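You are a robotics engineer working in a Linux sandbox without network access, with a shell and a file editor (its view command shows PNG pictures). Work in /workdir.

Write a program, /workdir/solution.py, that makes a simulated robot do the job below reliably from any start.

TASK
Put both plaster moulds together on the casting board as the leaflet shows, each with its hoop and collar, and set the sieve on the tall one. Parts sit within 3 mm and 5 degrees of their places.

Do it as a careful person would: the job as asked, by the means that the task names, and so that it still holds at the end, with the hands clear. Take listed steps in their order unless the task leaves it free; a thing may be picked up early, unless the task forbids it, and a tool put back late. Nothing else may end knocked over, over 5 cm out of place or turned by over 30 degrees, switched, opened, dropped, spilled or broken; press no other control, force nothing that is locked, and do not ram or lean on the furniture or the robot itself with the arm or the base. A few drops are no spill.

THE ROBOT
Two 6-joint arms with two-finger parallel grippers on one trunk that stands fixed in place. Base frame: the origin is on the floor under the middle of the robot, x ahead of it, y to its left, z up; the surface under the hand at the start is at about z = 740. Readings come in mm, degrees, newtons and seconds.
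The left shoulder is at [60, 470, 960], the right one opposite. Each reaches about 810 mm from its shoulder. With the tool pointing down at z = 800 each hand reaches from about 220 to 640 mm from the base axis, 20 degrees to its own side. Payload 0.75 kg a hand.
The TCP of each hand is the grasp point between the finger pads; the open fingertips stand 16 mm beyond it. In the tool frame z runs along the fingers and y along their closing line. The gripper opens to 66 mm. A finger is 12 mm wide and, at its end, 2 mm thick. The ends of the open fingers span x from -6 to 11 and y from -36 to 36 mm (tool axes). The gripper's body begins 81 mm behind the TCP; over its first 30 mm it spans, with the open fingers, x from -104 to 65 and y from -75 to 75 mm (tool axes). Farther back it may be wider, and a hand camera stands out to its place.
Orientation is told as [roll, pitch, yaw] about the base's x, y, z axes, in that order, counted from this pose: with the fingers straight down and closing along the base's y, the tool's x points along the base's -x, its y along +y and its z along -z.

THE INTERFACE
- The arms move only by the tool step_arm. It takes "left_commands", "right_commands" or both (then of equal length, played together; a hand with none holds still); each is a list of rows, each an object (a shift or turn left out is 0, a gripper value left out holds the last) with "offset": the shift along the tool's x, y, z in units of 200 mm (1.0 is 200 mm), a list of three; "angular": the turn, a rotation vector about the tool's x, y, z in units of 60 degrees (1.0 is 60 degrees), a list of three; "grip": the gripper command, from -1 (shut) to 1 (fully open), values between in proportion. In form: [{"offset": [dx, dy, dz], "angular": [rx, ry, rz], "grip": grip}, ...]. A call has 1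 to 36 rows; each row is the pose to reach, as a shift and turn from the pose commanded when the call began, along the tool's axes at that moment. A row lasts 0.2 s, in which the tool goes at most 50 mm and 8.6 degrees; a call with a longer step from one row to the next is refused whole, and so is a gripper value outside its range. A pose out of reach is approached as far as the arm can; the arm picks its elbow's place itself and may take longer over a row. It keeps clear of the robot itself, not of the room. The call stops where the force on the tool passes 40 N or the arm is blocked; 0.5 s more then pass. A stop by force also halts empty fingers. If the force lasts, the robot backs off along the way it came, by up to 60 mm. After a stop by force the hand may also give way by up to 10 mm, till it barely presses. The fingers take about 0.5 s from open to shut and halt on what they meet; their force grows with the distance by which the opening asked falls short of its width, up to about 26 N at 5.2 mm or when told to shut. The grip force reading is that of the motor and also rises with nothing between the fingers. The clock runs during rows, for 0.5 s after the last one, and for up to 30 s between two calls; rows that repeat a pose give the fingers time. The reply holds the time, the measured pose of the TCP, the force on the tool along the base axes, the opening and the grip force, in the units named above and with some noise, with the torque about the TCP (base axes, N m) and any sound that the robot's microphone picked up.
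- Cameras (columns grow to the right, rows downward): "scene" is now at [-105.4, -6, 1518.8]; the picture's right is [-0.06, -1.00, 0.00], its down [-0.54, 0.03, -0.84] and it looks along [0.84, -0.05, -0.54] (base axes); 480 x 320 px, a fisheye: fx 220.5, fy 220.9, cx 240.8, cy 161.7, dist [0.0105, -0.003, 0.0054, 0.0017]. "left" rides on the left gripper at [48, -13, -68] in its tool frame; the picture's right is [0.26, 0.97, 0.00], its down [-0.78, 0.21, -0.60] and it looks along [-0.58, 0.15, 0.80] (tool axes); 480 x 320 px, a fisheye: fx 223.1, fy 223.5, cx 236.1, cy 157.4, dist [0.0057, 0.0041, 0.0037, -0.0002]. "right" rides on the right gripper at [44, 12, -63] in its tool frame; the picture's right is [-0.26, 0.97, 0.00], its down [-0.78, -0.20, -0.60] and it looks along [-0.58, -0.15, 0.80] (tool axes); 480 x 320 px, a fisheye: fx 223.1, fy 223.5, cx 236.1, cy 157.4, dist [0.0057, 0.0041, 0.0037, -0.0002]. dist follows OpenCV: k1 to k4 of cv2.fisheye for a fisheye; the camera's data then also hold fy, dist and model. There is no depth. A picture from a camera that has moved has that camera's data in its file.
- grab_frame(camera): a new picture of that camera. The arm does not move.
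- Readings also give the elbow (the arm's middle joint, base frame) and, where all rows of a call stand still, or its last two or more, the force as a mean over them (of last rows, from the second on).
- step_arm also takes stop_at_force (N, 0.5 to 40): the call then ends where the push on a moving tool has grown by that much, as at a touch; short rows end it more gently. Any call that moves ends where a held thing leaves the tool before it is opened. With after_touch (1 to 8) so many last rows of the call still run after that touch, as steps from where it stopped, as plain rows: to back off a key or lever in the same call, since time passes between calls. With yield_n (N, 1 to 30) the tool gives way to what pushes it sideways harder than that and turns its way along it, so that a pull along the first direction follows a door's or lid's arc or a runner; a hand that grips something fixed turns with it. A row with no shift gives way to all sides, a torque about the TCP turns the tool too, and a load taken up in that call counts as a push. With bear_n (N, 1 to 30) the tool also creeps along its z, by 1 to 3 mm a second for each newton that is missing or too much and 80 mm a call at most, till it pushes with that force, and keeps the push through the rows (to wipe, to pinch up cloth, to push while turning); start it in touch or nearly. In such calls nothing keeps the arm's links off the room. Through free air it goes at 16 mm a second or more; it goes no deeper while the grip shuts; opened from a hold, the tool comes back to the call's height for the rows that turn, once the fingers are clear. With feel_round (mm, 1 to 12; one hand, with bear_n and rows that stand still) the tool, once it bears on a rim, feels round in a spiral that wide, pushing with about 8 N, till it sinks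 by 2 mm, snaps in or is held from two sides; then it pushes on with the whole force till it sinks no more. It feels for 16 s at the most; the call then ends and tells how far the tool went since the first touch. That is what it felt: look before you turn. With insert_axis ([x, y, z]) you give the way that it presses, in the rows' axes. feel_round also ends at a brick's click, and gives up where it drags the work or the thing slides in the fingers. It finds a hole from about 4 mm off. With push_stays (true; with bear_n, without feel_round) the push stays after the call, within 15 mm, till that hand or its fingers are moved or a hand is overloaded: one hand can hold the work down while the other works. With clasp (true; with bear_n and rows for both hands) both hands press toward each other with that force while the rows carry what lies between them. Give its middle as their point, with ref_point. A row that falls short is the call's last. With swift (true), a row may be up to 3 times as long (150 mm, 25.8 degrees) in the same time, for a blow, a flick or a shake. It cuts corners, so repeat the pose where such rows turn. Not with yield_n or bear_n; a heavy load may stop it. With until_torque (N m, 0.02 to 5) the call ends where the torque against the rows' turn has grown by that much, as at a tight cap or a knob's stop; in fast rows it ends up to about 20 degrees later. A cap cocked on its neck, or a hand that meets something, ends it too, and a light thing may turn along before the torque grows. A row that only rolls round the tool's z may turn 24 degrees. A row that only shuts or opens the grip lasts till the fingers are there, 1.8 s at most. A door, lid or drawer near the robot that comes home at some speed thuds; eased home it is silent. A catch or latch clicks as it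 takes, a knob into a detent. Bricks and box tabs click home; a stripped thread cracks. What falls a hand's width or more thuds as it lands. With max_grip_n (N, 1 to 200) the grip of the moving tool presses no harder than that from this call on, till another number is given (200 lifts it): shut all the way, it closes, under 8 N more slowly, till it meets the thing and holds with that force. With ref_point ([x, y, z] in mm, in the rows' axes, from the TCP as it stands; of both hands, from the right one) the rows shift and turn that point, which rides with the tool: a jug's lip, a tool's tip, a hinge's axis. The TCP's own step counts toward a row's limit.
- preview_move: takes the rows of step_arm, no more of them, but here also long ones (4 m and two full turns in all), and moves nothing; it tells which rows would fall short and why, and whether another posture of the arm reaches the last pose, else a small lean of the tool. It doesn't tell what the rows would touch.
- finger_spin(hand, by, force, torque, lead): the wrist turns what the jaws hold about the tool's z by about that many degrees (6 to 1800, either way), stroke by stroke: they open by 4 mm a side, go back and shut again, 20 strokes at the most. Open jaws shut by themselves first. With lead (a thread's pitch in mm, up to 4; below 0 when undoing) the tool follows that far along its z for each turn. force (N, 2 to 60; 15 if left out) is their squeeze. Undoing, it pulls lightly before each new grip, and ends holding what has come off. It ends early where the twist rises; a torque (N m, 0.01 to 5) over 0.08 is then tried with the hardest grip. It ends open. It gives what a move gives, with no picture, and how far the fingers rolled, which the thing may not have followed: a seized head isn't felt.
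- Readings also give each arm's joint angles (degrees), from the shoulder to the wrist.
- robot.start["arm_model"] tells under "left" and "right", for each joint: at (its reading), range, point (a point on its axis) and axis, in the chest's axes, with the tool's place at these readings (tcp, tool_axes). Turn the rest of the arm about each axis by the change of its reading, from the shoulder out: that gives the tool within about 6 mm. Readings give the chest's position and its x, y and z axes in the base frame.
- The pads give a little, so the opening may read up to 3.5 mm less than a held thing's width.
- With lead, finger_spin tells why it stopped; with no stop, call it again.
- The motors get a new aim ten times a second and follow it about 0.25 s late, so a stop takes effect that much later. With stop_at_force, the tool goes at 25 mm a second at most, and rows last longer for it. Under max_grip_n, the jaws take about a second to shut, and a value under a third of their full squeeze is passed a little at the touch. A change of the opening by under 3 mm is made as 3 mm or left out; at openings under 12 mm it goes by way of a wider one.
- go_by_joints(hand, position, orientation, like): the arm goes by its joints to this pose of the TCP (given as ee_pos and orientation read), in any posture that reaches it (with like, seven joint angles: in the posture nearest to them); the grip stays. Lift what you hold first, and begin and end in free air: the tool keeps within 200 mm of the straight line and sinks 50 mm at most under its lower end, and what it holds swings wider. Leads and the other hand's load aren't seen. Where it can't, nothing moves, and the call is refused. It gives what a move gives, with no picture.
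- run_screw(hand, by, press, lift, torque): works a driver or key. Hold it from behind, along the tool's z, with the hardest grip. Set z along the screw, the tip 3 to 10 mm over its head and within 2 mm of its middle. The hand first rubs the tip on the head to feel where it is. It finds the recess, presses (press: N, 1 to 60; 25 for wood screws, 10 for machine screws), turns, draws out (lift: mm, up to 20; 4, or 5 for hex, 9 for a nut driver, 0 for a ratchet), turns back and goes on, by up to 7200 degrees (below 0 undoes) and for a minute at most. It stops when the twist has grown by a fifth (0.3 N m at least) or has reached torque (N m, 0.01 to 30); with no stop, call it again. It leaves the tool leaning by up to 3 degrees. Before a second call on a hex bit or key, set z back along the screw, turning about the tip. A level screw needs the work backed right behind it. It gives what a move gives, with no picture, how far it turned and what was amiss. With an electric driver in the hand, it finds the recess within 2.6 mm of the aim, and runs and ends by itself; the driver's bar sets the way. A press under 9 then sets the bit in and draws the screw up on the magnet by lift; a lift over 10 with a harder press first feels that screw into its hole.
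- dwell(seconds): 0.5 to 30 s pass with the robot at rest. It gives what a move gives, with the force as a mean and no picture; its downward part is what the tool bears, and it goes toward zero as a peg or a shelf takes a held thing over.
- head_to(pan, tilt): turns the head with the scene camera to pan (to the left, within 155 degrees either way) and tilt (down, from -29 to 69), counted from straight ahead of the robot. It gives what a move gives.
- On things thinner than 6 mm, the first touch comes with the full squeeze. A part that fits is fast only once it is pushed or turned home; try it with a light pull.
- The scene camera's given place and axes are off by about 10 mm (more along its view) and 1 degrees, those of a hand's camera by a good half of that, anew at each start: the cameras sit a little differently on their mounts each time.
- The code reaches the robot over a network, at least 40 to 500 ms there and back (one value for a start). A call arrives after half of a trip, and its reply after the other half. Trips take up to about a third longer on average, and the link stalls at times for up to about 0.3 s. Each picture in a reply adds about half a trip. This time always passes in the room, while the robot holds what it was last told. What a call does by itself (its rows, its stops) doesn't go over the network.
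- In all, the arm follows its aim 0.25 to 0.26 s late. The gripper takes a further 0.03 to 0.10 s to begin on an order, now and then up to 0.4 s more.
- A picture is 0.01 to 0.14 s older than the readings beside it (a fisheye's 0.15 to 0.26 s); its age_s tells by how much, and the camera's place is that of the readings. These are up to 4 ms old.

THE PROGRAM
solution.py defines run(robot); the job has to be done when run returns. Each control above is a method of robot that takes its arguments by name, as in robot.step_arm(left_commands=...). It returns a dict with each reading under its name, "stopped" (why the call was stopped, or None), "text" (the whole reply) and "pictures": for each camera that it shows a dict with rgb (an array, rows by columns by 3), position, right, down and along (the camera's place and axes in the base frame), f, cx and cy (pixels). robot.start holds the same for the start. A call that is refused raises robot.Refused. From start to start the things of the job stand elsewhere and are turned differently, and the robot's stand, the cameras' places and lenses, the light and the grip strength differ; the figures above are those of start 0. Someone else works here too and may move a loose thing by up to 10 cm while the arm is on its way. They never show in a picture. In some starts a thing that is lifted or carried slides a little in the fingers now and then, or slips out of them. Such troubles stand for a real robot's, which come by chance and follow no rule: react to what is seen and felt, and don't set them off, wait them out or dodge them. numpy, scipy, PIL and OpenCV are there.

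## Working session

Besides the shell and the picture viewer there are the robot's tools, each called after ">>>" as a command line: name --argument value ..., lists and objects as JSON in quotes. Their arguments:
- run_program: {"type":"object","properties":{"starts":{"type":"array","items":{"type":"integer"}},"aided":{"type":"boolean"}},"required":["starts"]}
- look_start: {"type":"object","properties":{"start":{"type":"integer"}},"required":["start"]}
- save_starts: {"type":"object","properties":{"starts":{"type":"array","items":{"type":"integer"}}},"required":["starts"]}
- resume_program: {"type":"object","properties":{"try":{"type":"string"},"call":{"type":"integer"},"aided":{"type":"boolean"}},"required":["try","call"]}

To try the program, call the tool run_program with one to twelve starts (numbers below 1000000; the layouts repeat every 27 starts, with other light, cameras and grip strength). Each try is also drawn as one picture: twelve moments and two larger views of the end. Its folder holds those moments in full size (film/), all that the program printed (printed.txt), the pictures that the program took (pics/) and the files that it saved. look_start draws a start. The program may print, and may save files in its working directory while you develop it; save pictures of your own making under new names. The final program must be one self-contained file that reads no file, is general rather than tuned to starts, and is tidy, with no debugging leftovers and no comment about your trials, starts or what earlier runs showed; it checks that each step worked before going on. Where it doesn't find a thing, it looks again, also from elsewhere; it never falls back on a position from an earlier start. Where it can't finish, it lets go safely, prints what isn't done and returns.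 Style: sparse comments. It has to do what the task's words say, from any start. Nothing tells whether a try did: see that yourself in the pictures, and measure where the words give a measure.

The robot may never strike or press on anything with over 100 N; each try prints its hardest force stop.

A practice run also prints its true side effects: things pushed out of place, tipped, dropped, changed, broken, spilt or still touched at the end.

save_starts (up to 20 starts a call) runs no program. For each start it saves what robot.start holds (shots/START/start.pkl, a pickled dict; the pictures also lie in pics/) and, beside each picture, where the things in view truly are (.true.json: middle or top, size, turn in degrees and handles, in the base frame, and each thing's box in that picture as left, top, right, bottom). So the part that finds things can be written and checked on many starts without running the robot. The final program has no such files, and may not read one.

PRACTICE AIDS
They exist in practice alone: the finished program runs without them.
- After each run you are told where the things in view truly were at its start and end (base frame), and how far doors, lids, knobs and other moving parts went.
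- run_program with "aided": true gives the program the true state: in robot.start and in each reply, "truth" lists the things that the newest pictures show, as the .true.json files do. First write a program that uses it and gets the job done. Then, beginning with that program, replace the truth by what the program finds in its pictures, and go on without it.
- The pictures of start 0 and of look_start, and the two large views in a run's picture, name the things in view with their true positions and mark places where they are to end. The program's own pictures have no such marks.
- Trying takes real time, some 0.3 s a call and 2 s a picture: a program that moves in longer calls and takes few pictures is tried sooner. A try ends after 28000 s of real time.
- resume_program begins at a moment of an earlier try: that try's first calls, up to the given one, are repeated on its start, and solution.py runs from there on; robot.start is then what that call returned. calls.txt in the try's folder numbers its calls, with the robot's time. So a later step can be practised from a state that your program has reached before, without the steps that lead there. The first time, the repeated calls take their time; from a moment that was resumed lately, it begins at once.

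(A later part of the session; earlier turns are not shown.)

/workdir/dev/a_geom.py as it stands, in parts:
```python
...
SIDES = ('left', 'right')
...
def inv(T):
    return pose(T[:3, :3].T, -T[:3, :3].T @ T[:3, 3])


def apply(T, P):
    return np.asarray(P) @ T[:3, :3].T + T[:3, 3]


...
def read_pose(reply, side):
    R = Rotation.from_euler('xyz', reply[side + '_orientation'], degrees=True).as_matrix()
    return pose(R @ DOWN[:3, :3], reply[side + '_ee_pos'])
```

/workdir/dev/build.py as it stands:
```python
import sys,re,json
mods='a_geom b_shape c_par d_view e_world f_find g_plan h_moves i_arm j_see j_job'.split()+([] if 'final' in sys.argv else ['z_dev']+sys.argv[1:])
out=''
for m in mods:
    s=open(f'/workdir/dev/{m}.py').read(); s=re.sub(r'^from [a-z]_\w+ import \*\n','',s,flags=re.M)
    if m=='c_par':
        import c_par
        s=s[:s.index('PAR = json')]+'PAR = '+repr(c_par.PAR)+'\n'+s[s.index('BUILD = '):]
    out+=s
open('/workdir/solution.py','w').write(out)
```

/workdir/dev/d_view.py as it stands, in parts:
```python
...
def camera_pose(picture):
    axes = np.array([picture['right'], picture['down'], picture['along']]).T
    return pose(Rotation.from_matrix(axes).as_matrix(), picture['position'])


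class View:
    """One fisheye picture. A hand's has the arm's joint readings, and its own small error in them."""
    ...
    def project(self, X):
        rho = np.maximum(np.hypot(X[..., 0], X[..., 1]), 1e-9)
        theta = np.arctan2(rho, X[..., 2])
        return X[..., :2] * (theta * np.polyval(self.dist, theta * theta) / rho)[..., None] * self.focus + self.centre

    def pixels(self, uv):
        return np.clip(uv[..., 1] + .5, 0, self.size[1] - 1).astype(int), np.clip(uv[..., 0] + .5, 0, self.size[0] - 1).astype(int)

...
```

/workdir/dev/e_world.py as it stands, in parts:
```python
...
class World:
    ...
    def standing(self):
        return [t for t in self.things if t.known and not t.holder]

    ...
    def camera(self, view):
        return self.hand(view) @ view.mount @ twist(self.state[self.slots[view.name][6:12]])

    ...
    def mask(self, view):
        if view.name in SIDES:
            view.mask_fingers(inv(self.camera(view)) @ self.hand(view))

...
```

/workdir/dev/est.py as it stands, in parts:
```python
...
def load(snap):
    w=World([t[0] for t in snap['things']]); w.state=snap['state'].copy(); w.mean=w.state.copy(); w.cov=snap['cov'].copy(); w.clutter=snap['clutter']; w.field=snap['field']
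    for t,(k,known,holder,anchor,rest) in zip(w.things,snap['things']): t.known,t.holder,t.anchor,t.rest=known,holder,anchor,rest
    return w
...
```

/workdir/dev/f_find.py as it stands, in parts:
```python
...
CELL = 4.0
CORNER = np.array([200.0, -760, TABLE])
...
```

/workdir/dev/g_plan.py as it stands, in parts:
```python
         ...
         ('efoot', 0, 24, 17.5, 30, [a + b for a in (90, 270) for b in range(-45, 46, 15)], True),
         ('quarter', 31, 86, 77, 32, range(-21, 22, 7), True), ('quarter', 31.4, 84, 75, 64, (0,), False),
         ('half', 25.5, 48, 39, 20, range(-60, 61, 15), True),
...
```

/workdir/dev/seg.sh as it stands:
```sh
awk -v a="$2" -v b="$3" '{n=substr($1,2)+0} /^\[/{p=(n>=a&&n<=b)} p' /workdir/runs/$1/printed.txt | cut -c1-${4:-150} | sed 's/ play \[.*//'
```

>>> run_program --starts '[30,33,49,34]' --aided true

```text
start 30: the program ran to its end; ended at 938 s after 574 calls; force stops 0; side effects: none; picture: runs/024_start30/film.png
truly, at the start (base frame, mm): vase mould foot middle [566.0, 210.0, 756.0], turned -97.0 degrees; vase mould quarter middle [305.0, 254.0, 790.0], turned 161.0 degrees; vase mould quarter middle [360.0, 359.0, 790.0], turned -105.0 degrees; vase mould quarter middle [300.0, -28.0, 790.0], turned -26.0 degrees; vase mould quarter middle [381.0, 96.0, 790.0], turned -92.0 degrees; red hoop middle [656.0, 412.0, 748.0], turned 43.0 degrees; vase mould collar middle [426.0, 242.0, 755.0], turned 170.0 degrees; yellow slip sieve middle [384.0, -322.0, 757.0], turned -141.0 degrees; egg cup mould foot middle [522.0, -288.0, 756.0], turned -147.0 degrees; egg cup mould half middle [305.0, -251.0, 770.0], turned -90.0 degrees; egg cup mould half middle [300.0, -440.0, 770.0], turned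 148.0 degrees; blue hoop middle [526.0, -478.0, 748.0], turned 3.0 degrees; egg cup mould collar middle [649.0, -457.0, 752.0], turned -172.0 degrees
truly, at the end (base frame, mm): vase mould foot middle [566.0, 210.0, 756.0], turned -97.0 degrees; vase mould quarter middle [305.0, 254.0, 790.0], turned 161.0 degrees; vase mould quarter middle [351.0, 359.0, 790.0], turned -105.0 degrees; vase mould quarter middle [300.0, -28.0, 790.0], turned -26.0 degrees; vase mould quarter middle [381.0, 96.0, 790.0], turned -92.0 degrees; red hoop middle [656.0, 412.0, 748.0], turned 43.0 degrees; vase mould collar middle [426.0, 242.0, 755.0], turned 170.0 degrees; yellow slip sieve middle [384.0, -322.0, 757.0], turned -141.0 degrees; egg cup mould foot middle [522.0, -288.0, 756.0], turned -147.0 degrees; egg cup mould half middle [305.0, -251.0, 770.0], turned -90.0 degrees; egg cup mould half middle [300.0, -440.0, 770.0], turned 148.0 degrees; blue hoop middle [526.0, -478.0, 748.0], turned 3.0 degrees; egg cup mould collar middle [649.0, -457.0, 752.0], turned -172.0 degrees
.  0.]
[523 858s]   SEAT True [ 0.3 -1.2  0.1 -0.3 -0.1  0.2] J [ -27.4   22.4  111.7   13.4   52.4 -111.5]
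[531 871s] look99 qu:0.71 play [-0.  0.  0.  0. -0.  0.]
[531 871s]   PUT quarter error [ 1.6 -0.2  0.6 -0.2  0.  -0.1] est [355.4 354.7 793.7] truth ([352.0, 356.0, 790.0], -107.0, 0)
[531 871s] RES 81 -10 True tip [30.1 -1.5 81.3] w 27.0 26.0 26.0 [ 0.1  1.5 -2.9] [ 0.   1.6 -2.9]
[531 871s] PICK quarter left at [355.4 354.7 793.7] lean 20 w 62.8 cost 0.0 to [383.7 345.8 740. ] real 571
[535 880s] look100 qu:0.76 qu:0.73 vc:0.67 play [-0.   -0.02  0.01 -0.01  0.02 -0.  ]
[540 888s] look101 vf:0.70 qu:0.81 qu:0.73 qu:0.66 vc:0.76 play [-0.03  0.02  0.01 -0.02 -0.01 -0.02]
[540 888s]   settle [-0.5  1.2  0.7 -0.  -0.1  0.4] -> [-0.5  1.2  0.7 -0.  -0.1  0.4] 0
[541 890s]   settle [-0.6  0.1 -1.5 -0.  -0.   0.1] -> [-0.6  0.1 -1.5 -0.  -0.   0.1] 0
[545 896s] look102 qu*:0.58 vf:0.68 qu:0.77 qu:0.64 vc:0.76 play [ 0.01 -0.02  0.02  0.01  0.02  0.01]
[545 896s]      moved quarter [-1.2  0.4 -0.3  0.5 -0.3 -0.5]
[545 896s]   width 61.5 inhand-nominal [ 1.3 -0.1  1.3  0.5  0.5  0.5]
[548 906s] look103 qu*:0.59 vf:0.66 qu:0.74 qu:0.67 vc:0.75 play [ 0.02  0.02 -0.02  0.    0.01 -0.  ]
[548 906s]      moved quarter [ 0.  -0.  -0.   0.  -0.  -0.1]
[551 910s] look104 qu*:0.57 vf:0.66 qu:0.69 vc:0.77 play [ 0.   -0.01  0.   -0.01  0.   -0.01]
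[551 910s]      moved quarter [ 0.2 -0.  -0.1  0.1 -0.4 -0.2]
[554 914s] look105 qu*:0.57 vf:0.65 qu:0.70 vc:0.77 play [ 0.02  0.    0.    0.01 -0.01  0.  ]
[554 914s]      moved quarter [ 0.  -0.  -0.   0.  -0.1 -0.2]
[559 918s]   settle [ 1.   0.1  0.5 -0.1 -0.2 -0.1] -> [ 0.1 -0.6  0.8 -0.2 -0.2 -0.5] 3
[561 920s] look106 qu*:0.58 vf:0.67 qu:0.65 vc:0.79 play [0.01 0.   0.03 0.01 0.   0.  ]
[561 920s]      moved quarter [ 0.  -0.  -0.   0.  -0.1 -0.1]
[561 920s]   settle [ 0.1 -0.6  0.7 -0.2 -0.3 -0.3] -> [ 0.1 -0.6  0.7 -0.2 -0.3 -0.3] 0
[566 925s] look107 qu*:0.59 vf:0.66 qu:0.56 vc:0.81 play [-0.02 -0.02  0.02 -0.01  0.   -0.01]
[566 925s]      moved quarter [ 0.4  0.   0.2 -0.  -0.3  0.4]
[566 925s]   SEAT True [-0.  -2.7  0.1 -0.4 -0.5 -1.7] J [-23.2  11.8 130.7  12.4  19.  -19.2]
[574 938s] look108 qu:0.77 qu:0.71 vc:0.67 play [-0.01 -0.02  0.01  0.01  0.01  0.01]
[574 938s]   PUT quarter error [ 1.2 -4.1  0.1 -0.2  0.1  2.3] est [355.1 357.8 793.3] truth ([351.0, 359.0, 790.0], -105.0, 0)
[574 938s] RES 75 -20 False tip [28.4 -0.2 78.8] w 62.8 61.5 61.5 [ 0.3 -0.5 -0.7] [ 0.3 -0.6 -0.7]
[574 938s] end real 612

start 33: the program ran to its end; ended at 140 s after 61 calls; force stops 0; side effects: none; picture: runs/024_start33/film.png
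truly, at the start (base frame, mm): vase mould foot middle [648.0, 299.0, 756.0], turned -92.0 degrees; vase mould quarter middle [441.0, 330.0, 790.0], turned 151.0 degrees; vase mould quarter middle [345.0, 415.0, 790.0], turned 112.0 degrees; vase mould quarter middle [346.0, 320.0, 790.0], turned -72.0 degrees; vase mould quarter middle [362.0, 68.0, 790.0], turned -42.0 degrees; red hoop middle [539.0, 532.0, 748.0], turned -21.0 degrees; vase mould collar middle [351.0, 205.0, 755.0], turned -81.0 degrees; yellow slip sieve middle [394.0, -369.0, 757.0], turned 80.0 degrees; egg cup mould foot middle [572.0, -267.0, 756.0], turned -164.0 degrees; egg cup mould half middle [362.0, -86.0, 770.0], turned -85.0 degrees; egg cup mould half middle [389.0, -220.0, 770.0], turned -94.0 degrees; blue hoop middle [648.0, -401.0, 748.0], turned 179.0 degrees; egg cup mould collar middle [622.0, -160.0, 752.0], turned 88.0 degrees
truly, at the end (base frame, mm): vase mould foot middle [648.0, 299.0, 756.0], turned -92.0 degrees; vase mould quarter middle [441.0, 330.0, 790.0], turned 151.0 degrees; vase mould quarter middle [345.0, 415.0, 790.0], turned 112.0 degrees; vase mould quarter middle [346.0, 320.0, 790.0], turned -72.0 degrees; vase mould quarter middle [362.0, 68.0, 790.0], turned -42.0 degrees; red hoop middle [539.0, 532.0, 748.0], turned -21.0 degrees; vase mould collar middle [351.0, 205.0, 755.0], turned -81.0 degrees; yellow slip sieve middle [394.0, -369.0, 757.0], turned 80.0 degrees; egg cup mould foot middle [572.0, -267.0, 756.0], turned -164.0 degrees; egg cup mould half middle [362.0, -86.0, 770.0], turned -85.0 degrees; egg cup mould half middle [389.0, -220.0, 770.0], turned -94.0 degrees; blue hoop middle [648.0, -401.0, 748.0], turned 179.0 degrees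; egg cup mould collar middle [622.0, -160.0, 752.0], turned 88.0 degrees
[61 140s] survey real 105 board [477.9  -0.8 740.   -0.    0.    0.1] [('vfoot', 0.81), ('efoot', 0.81), ('half', 0.94), ('half', 0.8), ('quarter', 0.97), ('quarter', 0.8), ('quarter', 0.76), ('quarter', 0.0), ('bhoop', 0.79), ('rhoop', 0.82), ('ecollar', 0.9), ('vcollar', 0.84), ('sieve', 0.84)]
[61 140s] [ 1.  -0.2  0.4 -2.9 -0.7 -1.6 -0.3  5.4  2.3 -0.   0.2  0.   1.2  1.  -0.2]
[61 140s] [ 0.3  0.2 -0.2 -0.6 -1.2  0.7  1.1  6.   5.6 -0.4 -0.   0.1 -1.5 -1.5  0.3]
[61 140s] skip 77 0 True
[61 140s] skip 81 0 True
[61 140s] skip 84 0 True
[61 140s] skip 87 0 True
[61 140s] skip 72 0 True
[61 140s] skip 81 -25 True
[61 140s] skip 84 -25 True
[61 140s] skip 75 0 False
[61 140s] skip 82 0 False
[61 140s] skip 84 -10 True
[61 140s] skip 81 -10 True
[61 140s] skip 75 -20 False
[61 140s] end real 107

start 49: the program ran to its end; ended at 949 s after 578 calls; force stops 0; side effects: none; picture: runs/024_start49/film.png
truly, at the start (base frame, mm): vase mould foot middle [575.0, 175.0, 756.0], turned -92.0 degrees; vase mould quarter middle [338.0, 263.0, 790.0], turned -163.0 degrees; vase mould quarter middle [440.0, 244.0, 790.0], turned -7.0 degrees; vase mould quarter middle [315.0, -29.0, 790.0], turned 179.0 degrees; vase mould quarter middle [418.0, 129.0, 790.0], turned 151.0 degrees; red hoop middle [554.0, 361.0, 748.0], turned 147.0 degrees; vase mould collar middle [322.0, 417.0, 755.0], turned 62.0 degrees; yellow slip sieve middle [363.0, -447.0, 757.0], turned -145.0 degrees; egg cup mould foot middle [313.0, -310.0, 756.0], turned -172.0 degrees; egg cup mould half middle [325.0, -124.0, 770.0], turned -135.0 degrees; egg cup mould half middle [606.0, -145.0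, 770.0], turned -107.0 degrees; blue hoop middle [522.0, -503.0, 748.0], turned 104.0 degrees; egg cup mould collar middle [548.0, -306.0, 752.0], turned -18.0 degrees
truly, at the end (base frame, mm): vase mould foot middle [575.0, 175.0, 756.0], turned -92.0 degrees; vase mould quarter middle [338.0, 263.0, 790.0], turned -163.0 degrees; vase mould quarter middle [436.0, 242.0, 790.0], turned -9.0 degrees; vase mould quarter middle [315.0, -29.0, 790.0], turned 179.0 degrees; vase mould quarter middle [418.0, 129.0, 790.0], turned 151.0 degrees; red hoop middle [554.0, 361.0, 748.0], turned 147.0 degrees; vase mould collar middle [322.0, 417.0, 755.0], turned 62.0 degrees; yellow slip sieve middle [363.0, -447.0, 757.0], turned -145.0 degrees; egg cup mould foot middle [313.0, -310.0, 756.0], turned -172.0 degrees; egg cup mould half middle [325.0, -124.0, 770.0], turned -135.0 degrees; egg cup mould half middle [606.0, -145.0, 770.0], turned -107.0 degrees; blue hoop middle [522.0, -503.0, 748.0], turned 104.0 degrees; egg cup mould collar middle [548.0, -306.0, 752.0], turned -18.0 degrees
0.3  0.3] J [-30.   32.8  94.5  -2.8  43.1 -19.1]
[532 880s] look99 vf:0.78 qu:0.77 qu:0.70 rh:0.56 vc:0.73 play [ 0.    0.01  0.    0.01  0.   -0.01]
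[532 880s]   PUT quarter error [ 1.1 -0.8  0.2 -0.1 -0.2 -0.4] est [437.  241.  793.5] truth ([435.0, 241.0, 790.0], -9.0, 0)
[532 880s] RES 81 -10 True tip [30.   0.7 81.5] w 27.0 26.1 26.1 [0.1 1.8 2.4] [0.1 1.8 2.5]
[532 880s] PICK quarter left at [437.  241.  793.5] lean 20 w 62.9 cost 0.0 to [441.6 270.  740. ] real 577
[536 888s] look100 vf:0.81 qu:0.71 qu:0.71 qu:0.77 play [-0.02 -0.02 -0.01 -0.02  0.01 -0.01]
[541 896s] look101 vf:0.83 qu:0.84 qu:0.73 qu:0.77 play [0.01 0.01 0.   0.01 0.01 0.03]
[541 896s]   settle [-0.3 -0.7  1.3  0.  -0.1 -0. ] -> [-0.3 -0.7  1.3  0.  -0.1 -0. ] 0
[542 899s]   settle [-0.1 -0.7 -0.9  0.1 -0.1  0.1] -> [-0.1 -0.7 -0.9  0.1 -0.1  0.1] 0
[546 904s] look102 qu*:0.72 vf:0.83 qu:0.92 qu:0.70 play [-0.03 -0.01  0.02  0.01  0.   -0.01]
[546 904s]      moved quarter [ 1.   0.1  0.2 -0.  -0.1  0.2]
[546 904s]   width 61.6 inhand-nominal [-1.2  0.1  0.6 -0.  -0.1 -0.3]
[549 915s] look103 qu*:0.69 vf:0.83 qu:0.92 qu:0.67 play [-0.03  0.05 -0.04 -0.01 -0.02 -0.01]
[549 915s]      moved quarter [ 0.  0. -0.  0. -0.  0.]
[552 919s] look104 qu*:0.72 vf:0.84 qu:0.93 qu:0.72 play [-0.01  0.03  0.   -0.01 -0.02  0.01]
[552 919s]      moved quarter [-0.  0. -0. -0.  0.  0.]
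[554 922s] look105 qu*:0.71 vf:0.83 qu:0.92 qu:0.72 play [-0.01  0.02 -0.   -0.   -0.01  0.  ]
[554 922s]      moved quarter [-0.  0.  0. -0. -0. -0.]
[560 927s]   settle [-0.7 -1.2  0.4 -0.2 -0.   0.1] -> [ 0.2 -0.6  2.3 -0.1 -0.1 -0. ] 4
[562 929s] look106 qu*:0.71 vf:0.82 qu:0.92 qu:0.69 play [-0.01  0.   -0.   -0.01 -0.01  0.01]
[562 929s]      moved quarter [ 0.  0. -0.  0.  0.  0.]
[565 932s]   settle [ 0.9 -0.8  2.6 -0.1 -0.1 -0. ] -> [-0.7 -0.2  3.1  0.   0.1 -0.2] 3
[570 936s] look107 qu*:0.74 vf:0.82 qu:0.86 qu:0.63 play [ 0.    0.01 -0.02 -0.01  0.01  0.  ]
[570 936s]      moved quarter [ 0. -0. -0. -0.  0. -0.]
[570 936s]   SEAT True [-0.  -0.6  0.6  0.  -0.1 -0.4] J [-20.3  36.4  91.5 -30.7  50.7  96.1]
[578 949s] look108 vf:0.81 qu:0.71 qu:0.73 qu:0.80 play [-0.02 -0.02 -0.01  0.   -0.   -0.03]
[578 949s]      moved quarter [-1.4  0.7  0.   0.  -0.1  0. ]
[578 949s]   PUT quarter error [-1.1  0.5 -0.6 -0.1 -0.2  0.4] est [437.9 241.9 792.7] truth ([436.0, 242.0, 790.0], -9.0, 0)
[578 949s] RES 75 -20 False tip [32.1 -0.1 77.2] w 62.9 61.6 61.6 [-0.1 -0.1  0.3] [-0.1 -0.1  0.3]
[578 949s] end real 619

start 34: the program ran to its end; ended at 759 s after 418 calls; force stops 0; side effects: none; picture: runs/024_start34/film.png
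truly, at the start (base frame, mm): vase mould foot middle [548.0, 275.0, 756.0], turned -105.0 degrees; vase mould quarter middle [287.0, 212.0, 790.0], turned 66.0 degrees; vase mould quarter middle [311.0, 325.0, 790.0], turned -105.0 degrees; vase mould quarter middle [390.0, 481.0, 790.0], turned 29.0 degrees; vase mould quarter middle [589.0, 45.0, 790.0], turned 64.0 degrees; red hoop middle [574.0, 493.0, 748.0], turned 84.0 degrees; vase mould collar middle [393.0, 197.0, 755.0], turned -5.0 degrees; yellow slip sieve middle [301.0, -323.0, 757.0], turned -123.0 degrees; egg cup mould foot middle [516.0, -261.0, 756.0], turned -125.0 degrees; egg cup mould half middle [351.0, -21.0, 770.0], turned 105.0 degrees; egg cup mould half middle [316.0, -115.0, 770.0], turned 10.0 degrees; blue hoop middle [498.0, -527.0, 748.0], turned -41.0 degrees; egg cup mould collar middle [320.0, -200.0, 752.0], turned -19.0 degrees
truly, at the end (base frame, mm): vase mould foot middle [548.0, 275.0, 756.0], turned -105.0 degrees; vase mould quarter middle [287.0, 212.0, 790.0], turned 66.0 degrees; vase mould quarter middle [299.0, 335.0, 790.0], turned -104.0 degrees; vase mould quarter middle [390.0, 481.0, 790.0], turned 29.0 degrees; vase mould quarter middle [589.0, 45.0, 790.0], turned 64.0 degrees; red hoop middle [574.0, 493.0, 748.0], turned 84.0 degrees; vase mould collar middle [393.0, 197.0, 755.0], turned -5.0 degrees; yellow slip sieve middle [301.0, -323.0, 757.0], turned -123.0 degrees; egg cup mould foot middle [516.0, -261.0, 756.0], turned -125.0 degrees; egg cup mould half middle [351.0, -21.0, 770.0], turned 105.0 degrees; egg cup mould half middle [316.0, -115.0, 770.0], turned 10.0 degrees; blue hoop middle [498.0, -527.0, 748.0], turned -41.0 degrees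; egg cup mould collar middle [320.0, -200.0, 752.0], turned -19.0 degrees
0.7  0.1]
[372 691s]   SEAT True [ 0.5 -0.2  0.3 -0.1 -0.5 -0.2] J [-32.2  13.3 125.8   3.4  37.8 -18.9]
[377 698s] look66 vf:0.71 qu:0.75 qu:0.70 qu:0.68 play [ 0.02 -0.01  0.01  0.01 -0.01 -0.  ]
[377 698s]   PUT quarter error [ 1.1  0.3 -0.   0.  -0.3  0.4] est [298.1 333.4 793.3] truth ([301.0, 334.0, 790.0], -104.0, 0)
[377 698s] RES 75 0 False tip [33.6  0.7 76.1] w 62.9 61.5 61.5 [ 0.4 -0.6 -0.4] [ 0.4 -0.7 -0.5]
[377 698s] PICK quarter left at [298.1 333.4 793.3] lean 0 w 62.9 cost 0.0 to [326.7 326.7 740. ] real 460
[383 708s] look67 vf:0.70 qu:0.78 qu:0.73 qu:0.69 play [ 0.03  0.02 -0.03 -0.01 -0.01  0.01]
[383 708s]   settle [-0.2 -0.  -0.8 -0.   0.3  0.1] -> [-0.2 -0.  -0.8 -0.   0.3  0.1] 0
[384 710s]   settle [ 0.   0.6 -0.8  0.1  0.2  0. ] -> [ 0.   0.6 -0.8  0.1  0.2  0. ] 0
[388 716s] look68 qu*:0.77 vf:0.70 qu:0.72 qu:0.67 play [ 0.01  0.01 -0.01 -0.02 -0.   -0.  ]
[388 716s]      moved quarter [-0.5 -0.6 -0.5  0.1 -0.4 -0.3]
[388 716s]   width 61.5 inhand-nominal [-1.5  0.6  0.3 -0.   0.4  0.3]
[391 726s] look69 qu*:0.77 vf:0.71 qu:0.70 qu:0.69 play [ 0.01 -0.    0.01  0.01 -0.    0.01]
[391 726s]      moved quarter [-0.  -0.  -0.1 -0.  -0.   0.1]
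[395 733s] look70 qu*:0.76 vf:0.70 qu:0.72 qu:0.68 vc:0.75 play [ 0.03  0.    0.02  0.02 -0.02  0.01]
[395 733s]      moved quarter [-0.  0. -0.  0. -0. -0.]
[399 739s] look71 qu*:0.77 vf:0.70 qu:0.69 qu:0.68 play [ 0.    0.01  0.01 -0.   -0.02 -0.  ]
[399 739s]      moved quarter [-0.  0. -0.  0.  0. -0.]
[402 742s]   settle [ 1.2  0.  -0.2 -0.1 -0.2 -0.1] -> [-0.4  0.4 -0.1  0.   0.   0. ] 1
[404 744s] look72 qu*:0.76 vf:0.71 qu:0.73 qu:0.69 play [-0.01 -0.02  0.   -0.01  0.    0.  ]
[404 744s]      moved quarter [-0.  0. -0. -0.  0. -0.]
[408 748s]   settle [-0.7  0.6 -0.4  0.1  0.1  0.1] -> [ 0.2 -0.8 -0.  -0.2 -0.2  0.1] 4
[413 753s] look73 qu*:0.77 vf:0.71 qu:0.73 qu:0.70 play [-0.01 -0.06  0.   -0.    0.05  0.02]
[413 753s]      moved quarter [ 0.4  0.   0.2 -0.  -0.5  0.1]
[413 753s]   SEAT True [ 1.1 -1.5  0.  -0.5 -0.8  0.1] J [-31.9  12.6 124.9   2.8  40.2 -18.1]
[418 759s] look74 vf:0.70 qu:0.78 qu:0.73 qu:0.69 play [ 0.01  0.05 -0.01 -0.01 -0.03 -0.  ]
[418 759s]   PUT quarter error [ 2.5 -0.8 -0.  -0.  -0.3  0.1] est [295.9 334.7 793.3] truth ([299.0, 335.0, 790.0], -104.0, 0)
[418 759s] RES 82 0 False tip [32.5  0.7 82.3] w 62.9 61.5 61.5 [-0.  -0.4 -0.3] [-0.  -0.4 -0.2]
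[418 759s] skip 84 -10 True
[418 759s] skip 81 -10 True
[418 759s] skip 75 -20 False
[418 759s] end real 502
```

```bash
cd /workdir/dev; grep -h RES ../runs/024_start{30,49,34}/printed.txt | sed 's/^\[[^]]*\] RES//; s/  */ /g' | sort -s -k3,3 -k1,1n
```

```text
 75 0 False tip [31.4 -0.1 75.2] w 62.9 61.5 61.5 [ 0.3 -0.3 -0.7] [ 0.3 -0.3 -0.8]
 75 -20 False tip [28.4 -0.2 78.8] w 62.8 61.5 61.5 [ 0.3 -0.5 -0.7] [ 0.3 -0.6 -0.7]
 75 0 False tip [30. -0.3 74.3] w 62.9 61.6 61.6 [-0.1 -0.3 0.1] [-0.1 -0.3 0.1]
 75 -20 False tip [32.1 -0.1 77.2] w 62.9 61.6 61.6 [-0.1 -0.1 0.3] [-0.1 -0.1 0.3]
 75 0 False tip [33.6 0.7 76.1] w 62.9 61.5 61.5 [ 0.4 -0.6 -0.4] [ 0.4 -0.7 -0.5]
 82 0 False tip [31.8 -0. 82.5] w 62.9 61.5 61.5 [ 0.1 -0.3 -0.1] [ 0.1 -0.3 -0.2]
 82 0 False tip [30.4 -0.2 83.8] w 62.9 61.6 61.6 [0. 0.2 0.2] [0. 0.1 0.2]
 82 0 False tip [32.5 0.7 82.3] w 62.9 61.5 61.5 [-0. -0.4 -0.3] [-0. -0.4 -0.2]
 72 0 True tip [29.7 0.2 72.3] w 28.8 25.8 25.8 [-0.1 1.2 -0.9] [-0.1 1.3 -0.9]
 72 0 True tip [31.9 -2.5 69.7] w 28.2 25.0 25.0 [0.1 7.7 1.7] [0.1 7.7 1.7]
 72 0 True tip [29.5 -0.5 71.5] w 28.8 25.5 25.5 [0.2 2.2 0.4] [0.3 2.3 0.5]
 77 0 True tip [29.9 0.7 76.3] w 27.8 25.8 25.8 [-0.1 1.1 -0.1] [-0.2 1.3 -0.1]
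 77 0 True tip [29.9 -0.9 76.3] w 27.8 25.7 25.7 [-0.1 0.5 2. ] [-0.1 0.6 2. ]
 77 0 True tip [30.3 -0.4 78.3] w 27.8 25.8 25.8 [-0.7 1.7 1.3] [-0.6 1.8 1.3]
 81 0 True tip [29.8 0.7 80.6] w 27.2 26.0 26.0 [-0.4 0.3 0.4] [-0.5 0.5 0.5]
 81 -25 True tip [29.7 -6. 84.3] w 28.0 26.0 26.0 [ 0.5 1.2 -0.3] [ 0.5 1.3 -0.2]
 81 -10 True tip [30.1 -1.5 81.3] w 27.0 26.0 26.0 [ 0.1 1.5 -2.9] [ 0. 1.6 -2.9]
 81 0 True tip [29.8 0.3 80.3] w 27.2 25.7 25.7 [-0.2 0.6 0.3] [-0.2 0.7 0.4]
 81 -25 True tip [30. 4.2 84.1] w 28.5 26.1 26.1 [-0.1 0. 2.1] [-0.1 0.1 1.9]
 81 -10 True tip [30. 0.7 81.5] w 27.0 26.1 26.1 [0.1 1.8 2.4] [0.1 1.8 2.5]
 81 0 True tip [30.4 -0.7 80.9] w 27.2 25.8 25.8 [-0.7 2.3 2.4] [-0.8 2.3 2.5]
 81 -25 True tip [29.5 2.3 83.2] w 28.5 27.9 27.9 [-0.2 1.8 0.2] [-0.1 1.9 0.3]
 84 0 True tip [29.9 0.7 82.5] w 27.0 26.0 26.0 [-0.4 0.3 0.9] [-0.3 0.4 1. ]
 84 -25 True tip [29.9 -2.6 87.6] w 27.2 26.2 26.2 [ 0.1 0.1 -3.6] [ 0. 0.1 -3.5]
 84 -10 True tip [30.2 -2.1 84.8] w 26.8 26.0 26.0 [ 0.1 1. -2.8] [ 0.1 1.1 -2.6]
 84 0 True tip [29.9 0.3 84.1] w 27.0 26.1 26.1 [-0.2 0.8 1.4] [-0.2 0.8 1.4]
 84 -25 True tip [30. 4.5 87.6] w 27.2 26.1 26.1 [-0.2 0.9 -0.1] [-0.1 1. -0.2]
 84 -10 True tip [30. 1.1 84.4] w 26.8 26.1 26.1 [-0.4 -0.6 3.1] [-0.4 -0.6 3. ]
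 84 0 True tip [30.4 -0.2 83.9] w 27.0 25.8 25.8 [-0.5 2.1 1.9] [-0.6 2.2 2.1]
 84 -25 True tip [30.7 3.5 86.8] w 27.2 26.2 26.2 [-0.2 1.4 3.5] [-0. 1.4 3.5]
 87 0 True tip [30. 1.3 86. ] w 26.8 25.8 25.8 [-0.3 0.2 0.3] [-0.2 0.3 0.2]
 87 0 True tip [30. 0.7 87. ] w 26.8 25.7 25.7 [-0.3 0.4 1.7] [-0.3 0.4 1.6]
 87 0 True tip [30.6 -0.5 87.9] w 26.8 25.8 25.8 [-0.5 1.4 3.6] [-0.7 1.5 3.6]
```

```bash
cd /workdir/dev; cat t22.py; sed -i "s/('quarter', 31, 86, 77, 32, range(-21, 22, 7), True), ('quarter', 31.4, 84, 75, 64, (0,), False)/('quarter', 31, 88, 81, 32, range(-21, 22, 7), True), ('quarter', 31.4, 86, 79, 64, (0,), False)/" g_plan.py; sed -i 's/^DEBUG=0/DEBUG=1/' t21.py; export OMP_NUM_THREADS=1 OPENBLAS_NUM_THREADS=1; time python3 t21.py 1 12 14 26 7 15
```

```text
from t21 import *
from collections import Counter
def why(w,t,G,entry):
    print(t.kind,apply(t.pose,t.shape.middle).round(),round(yaw_of(t.pose)),'goals',[(g[:3,3].round(),round(yaw_of(g))) for g in G[:2]])
    for side in SIDES:
        take=[];put=[];both=[]
        for g in grasps(t.kind):
            lean=round(np.degrees(np.arccos(-g.pose[2,2])))
            a=reach_cost(w,side,t.pose@g.pose,LIFT); b=[reach_cost(w,side,W@g.pose,entry) for W in G]
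            sa=stance(w,side,t,t.pose,g)[0] if a<np.inf else np.inf; sb=min([c+stance(w,side,t,W,g)[0] for W,c in zip(G,b) if c<np.inf],default=np.inf)
            if a<np.inf: take.append((round(a+sa,1),lean))
            if min(b)<np.inf: put.append((round(sb,1),lean))
            if a+sa+sb<np.inf: both.append((round(a+sa+sb+g.cost,1),lean))
        f=lambda L:(len(L),sum(c<np.inf for c,_ in L),' '.join(f'{c}/{l}' for c,l in sorted(L)[:5]))
        print(' ',side,'take',f(take),'put',f(put),'both',f(both))
 1 [525.  50.] 13  vf:l10/3.9 ef:r20/6.1 ha:r20/3.3 ha:r20/2.9 qu:l20/1.8 qu:l15/1.5 qu:l10/1.4 qu:FAIL bh:[99 via r]r25/2.8 rh:l10/2.8 ec:r25/2.7 vc:l10/1.4 si:[99 via r]l20/2.0 36s
12 [475. 100.] 13  vf:l5/3.0 ef:r25/5.4 ha:l15/2.4 ha:r20/2.8 qu:l10/1.3 qu:l5/1.2 qu:l0/0.5 qu:l0/1.8 bh:r15/4.3 rh:l10/2.8 ec:FAIL vc:l5/0.5 si:[99 via r]l5/1.2 93s
14 [525.  50.] 13  vf:l15/4.1 ef:r25/5.9 ha:r25/2.7 ha:r20/2.4 qu:l20/1.6 qu:l15/1.9 qu:l10/0.8 qu:l10/1.1 bh:r25/4.7 rh:[99 via l]l0/2.7 ec:r25/2.6 vc:l10/1.2 si:FAIL 65s
26 [525. -50.] 13  vf:l30/5.4 ef:FAIL ha:r15/1.7 ha:r10/1.1 qu:l40/3.6 qu:l35/4.0 qu:l25/3.6 qu:l25/2.7 bh:[99 via r]r10/1.9 rh:[99 via l]l25/3.8 ec:r10/1.3 vc:l25/2.6 si:r35/4.2 37s
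 7 [475.   0.] 13  vf:l10/3.7 ef:r10/3.5 ha:r10/1.0 ha:r5/1.1 qu:l20/1.6 qu:l15/2.1 qu:l10/1.1 qu:[99 via r]l5/1.3 bh:r0/3.1 rh:l5/1.8 ec:r15/1.6 vc:l5/1.0 si:[5 via r]l15/1.7 43s
quarter [637.  96. 793.] 144 goals [(array([525., 120., 772.]), 90)]
  left take (4, np.int64(0), 'inf/30 inf/35 inf/40 inf/45') put (192, np.int64(129), '0.2/10 0.2/10 0.2/10 0.2/10 0.2/15') both (0, 0, '')
  right take (0, 0, '') put (0, 0, '') both (0, 0, '')
sieve [ 413. -321.  757.] 56 goals [(array([525., 120., 890.]), 0), (array([525., 120., 890.]), 15)]
  left take (0, 0, '') put (480, np.int64(480), '0.5/20 0.5/20 0.5/20 0.5/20 0.5/20') both (0, 0, '')
  right take (436, np.int64(414), '0.5/5 0.5/5 0.5/5 0.5/5 0.5/5') put (24, np.int64(24), '9.4/50 9.4/50 9.4/50 9.4/50 9.4/50') both (0, 0, '')
ecollar [605. 163. 752.] -3 goals [(array([475.,  20., 826.]), 0), (array([475.,  20., 826.]), 15)]
  left take (121, np.int64(0), 'inf/10 inf/10 inf/10 inf/10 inf/10') put (432, np.int64(432), '0.5/20 0.5/20 0.5/20 0.5/20 0.5/20') both (0, 0, '')
  right take (0, 0, '') put (384, np.int64(384), '0.7/25 0.7/25 0.7/25 0.7/25 0.7/25') both (0, 0, '')
efoot [ 742. -290.  756.] -116 goals [(array([ 525., -130.,  756.]), 90), (array([ 525., -130.,  756.]), -90)]
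  left take (0, 0, '') put (0, 0, '') both (0, 0, '')
  right take (10, np.int64(0), 'inf/35 inf/40 inf/40 inf/40 inf/45') put (270, np.int64(242), '1.5/15 1.5/15 1.5/20 1.5/20 1.6/10') both (0, 0, '')
15 [525.   0.] 13  vf:l20/4.4 ef:r25/5.6 ha:r20/1.8 ha:r15/1.9 qu:l30/3.0 qu:l25/2.6 qu:l15/1.5 qu:l20/1.6 bh:r15/3.4 rh:l15/3.2 ec:r20/2.0 vc:l20/1.7 si:[6 via r]l20/2.4 22s
real	2m33.776s
user	4m56.963s
sys	0m0.340s
```

```bash
cd /workdir/dev; cat > t30.py <<'E'
from est import *
import t22
ims=[]
for name in sys.argv[1:]:
    EV=pickle.load(open(f'/workdir/runs/{name}/events.pkl','rb')); e=[e for e in EV if e[0]=='fill'][-1]; w=load(e[3])
    im=np.clip(w.clutter*2,0,255).astype(np.uint8); im=cv2.cvtColor(cv2.resize(im,None,fx=3,fy=3,interpolation=0),cv2.COLOR_GRAY2BGR)
    im[cv2.resize(w.clutter,None,fx=3,fy=3,interpolation=0)==0]=(0,0,160)
    px=lambda P:((P[:,:2]-CORNER[:2])/CELL*3)[:,::-1].astype(np.int32)
    for t in w.standing():
        for u in px(apply(t.pose,t.shape.points)): cv2.circle(im,tuple(u.tolist()),1,(0,160,0),-1)
    cv2.polylines(im,[px(w.field[:,0])],True,(255,0,0)); ims.append(im[::-1,::-1])
    print(name,{s:a[0] for s,a in e[3]['arms'].items()})
cv2.imwrite('/workdir/tmp/a.png',np.vstack(ims))
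E
python3 t30.py 023_start34 023_start42
```

```text
023_start34 {'left': array([-49.79,  60.83,  16.96,  10.99, 104.82,  62.58]), 'right': array([ -0.35, -15.92, 115.36,   0.09,  80.21,  -0.08])}
023_start42 {'left': array([ -0.39, -15.65, 115.33,   0.2 ,  80.24,  -0.51]), 'right': array([ -0.03, -15.14, 115.03,   0.1 ,  80.08,   0.12])}
```

View /workdir/tmp/a.png

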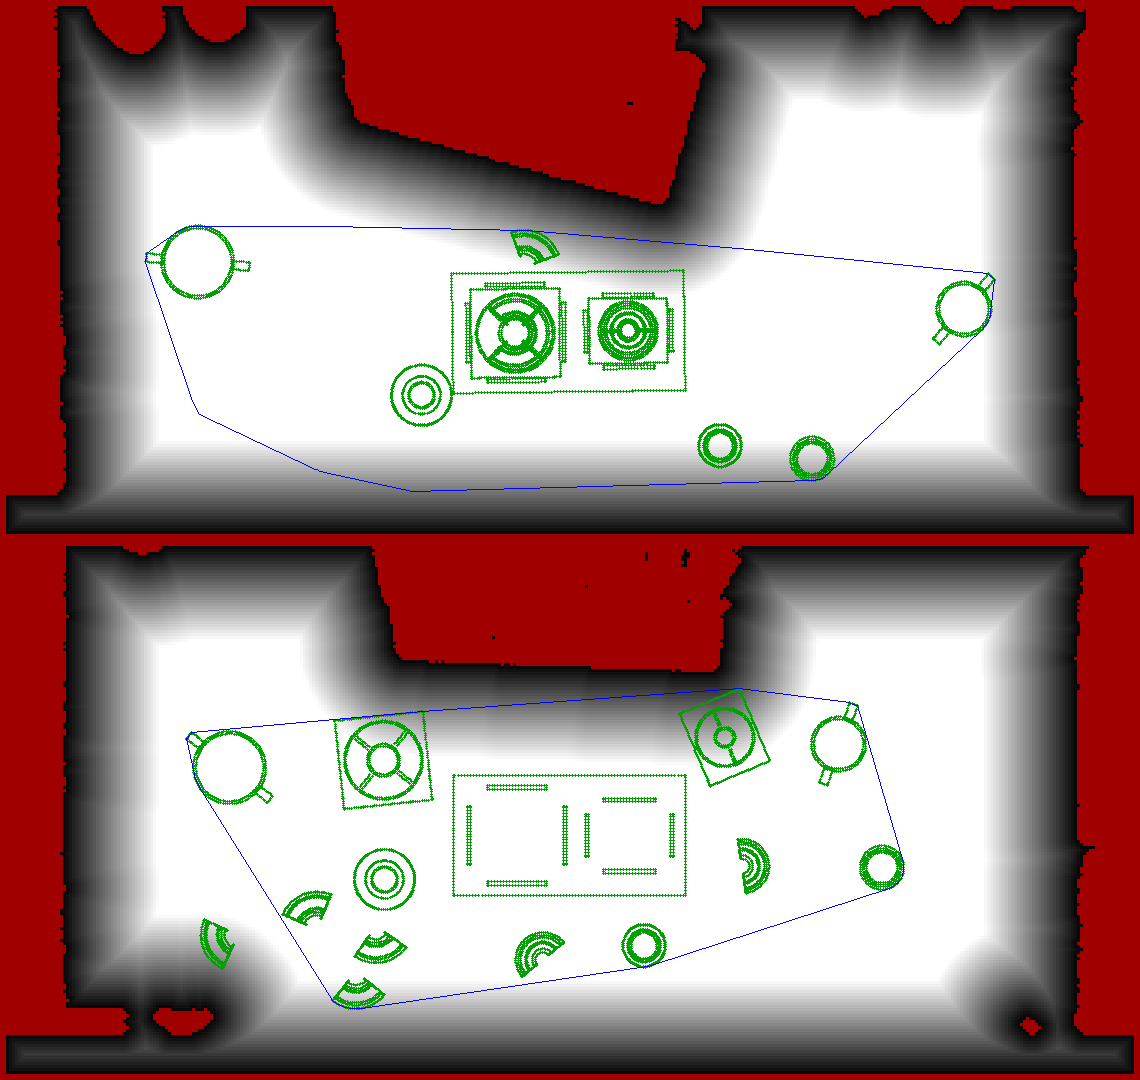

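```bash
cd /workdir/dev
cat > sw.py <<'E'
"""Sweeps of logged runs: views + the world before/after."""
from est import *
def sweeps(name):
    L=pickle.load(open(f'/workdir/runs/{name}/log.pkl','rb')); EV=pickle.load(open(f'/workdir/runs/{name}/events.pkl','rb')); st=L['start']; log=L['log']
    mount={s:inv(read_pose(st,s))@camera_pose(st['pictures'][s]) for s in SIDES}; out=[]
    for e in EV:
        if e[0]=='world':
            ks=[k for k in range(e[1]) if log[k][0]=='grab_frame'][-17:]; w=load(e[2]); V=[]
            for k in ks:
                n=log[k][1]['camera']; p=log[k][2]['pictures'][n]; V.append(View(n,p,mount[n],66) if n in SIDES else View(n,p)); w.mask(V[-1])
            T={tuple(t['centre']):t for k in ks for t in log[k][2].get('truth') or []}
            out.append((e[1],w,V,list(T.values())))
    return out
E
cat > t31.py <<'E'
from sw import *
ims=[]
for name,i in (('023_start37',1),('023_start38',2)):
    k,w,V,T=sweeps(name)[i]; x=[t for t in T if t['tilt']>20][0]; print(name,k,x); c=np.array(x['centre'])
    V=sorted(V[1:],key=lambda v:np.linalg.norm(w.camera(v)[:3,3]-c)+900*(not v.clear[v.pixels(v.project(apply(inv(w.camera(v)),c)))]))[:4]; row=[]
    for v in V:
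        u=v.project(apply(inv(w.camera(v)),c)); row.append(cv2.resize(cv2.getRectSubPix(v.rgb.astype(np.uint8),(110,110),tuple(map(float,u))),None,fx=3,fy=3,interpolation=cv2.INTER_CUBIC)[::-1,::-1,::-1])
    ims.append(np.hstack(row))
cv2.imwrite('/workdir/tmp/a.png',np.vstack(ims))
E
python3 t31.py; bash seg.sh 023_start37 257 275 170 | grep -v moved; bash seg.sh 023_start38 426 446 170 | grep -v moved
```

```text
023_start37 331 {'name': 'vase mould quarter', 'centre': [323.0, 131.0, 757.0], 'size': [69.0, 34.0, 100.0], 'yaw': -117.0, 'tilt': 90, 'foot_top_z': [740.0, 774.0]}
023_start38 501 {'name': 'vase mould quarter', 'centre': [342.0, 95.0, 757.0], 'size': [69.0, 34.0, 100.0], 'yaw': -79.0, 'tilt': 90, 'foot_top_z': [740.0, 774.0]}
[257 488s] look40 bo:0.94 vf:0.72 ef:0.89 ha:0.54 ha:0.69 qu:0.81 qu:0.74 qu:0.65
[257 488s]   PUT quarter error [-0.2 -0.1 -0.5 -0.  -0.2 -0.3] est [503.5  73.  824.8] truth ([504.0, 70.0, 822.0], 90.0, 0)
[257 488s] PICK quarter left at [369.7  82.2 793. ] lean 15 w 27.8 cost 2.0 to [474.3  73.2 772. ] real 449
[262 504s] look41 bo:0.95 vf:0.82 ef:0.90 ha:0.81 ha:0.74 qu:0.78 qu:0.82
[267 512s] look42 bo:0.93 vf:0.81 ef:0.89 ha:0.82 ha:0.74 qu:0.79 qu:0.86 ec:0.77
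[267 512s]   settle [-0.2 -0.2 -0.9  0.2  0.  -0.1] -> [-0.2 -0.2 -0.9  0.2  0.  -0.1] 0
[268 515s]   settle [-0.2  1.  -1.1  0.4  0.2 -0. ] -> [-0.2  1.  -1.1  0.4  0.2 -0. ] 0
[272 521s] look43 qu*:0.74 bo:0.86 vf:0.75 ef:0.89 ha:0.81 ha:0.76 qu:0.96 ec:0.74
[272 521s]   width 26.8 inhand-nominal [-0.4 -0.4 -1.7 -1.6  0.3 -0.4]
[273 524s] TEXT step_arm stopped in row 8 (left hand): the held thing left the tool; the commanded pose is now the measured one ["left joints allow a turn about the tool'
the left arm was stopped (stopped in row 8 (left hand): the held thing left the tool; the commanded pose is now the measured one)
[426 830s] look58 bo:0.93 vf:0.76 ef:0.85 ha:0.79 ha:0.81 qu:0.73 qu:0.73 qu:0.71 qu:0.73
[426 830s]   PUT quarter error [ 0.6  1.2  0.5  0.1  0.2 -0.7] est [526.   37.9 825.6] truth ([526.0, 40.0, 822.0], -1.0, 0)
[426 830s] PICK quarter left at [426.9 120.7 793.2] lean 20 w 29.0 cost 1.3 to [525.3  68.3 772. ] real 645
[431 847s] look59 bo:0.74 vf:0.65 qu:0.65 qu:0.78 qu:0.71 qu:0.79 vc:0.76
[436 855s] look60 bo:0.72 vf:0.71 qu:0.61 qu:0.77 qu:0.81 qu:0.86 vc:0.66
[436 855s]   settle [ 0.  -0.7 -0.8  0.1  0.2  0.1] -> [ 0.  -0.7 -0.8  0.1  0.2  0.1] 0
[438 859s]   settle [-0.7 -1.3 -1.2 -0.1  0.  -0.6] -> [ 0.2  0.9 -1.4  0.4  0.3  0.4] 1
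[442 865s] look61 qu*:0.83 bo:0.74 vf:0.73 qu:0.68 qu:0.90 qu:0.85 vc:0.64
[442 865s]   width 26.3 inhand-nominal [-1.2  0.4 -2.3  1.8  3.8  0.3]
[443 869s] TEXT step_arm stopped in row 9 (left hand): the held thing left the tool; the commanded pose is now the measured one ["left joints allow a turn about the tool'
the left arm was stopped (stopped in row 9 (left hand): the held thing left the tool; the commanded pose is now the measured one)
```

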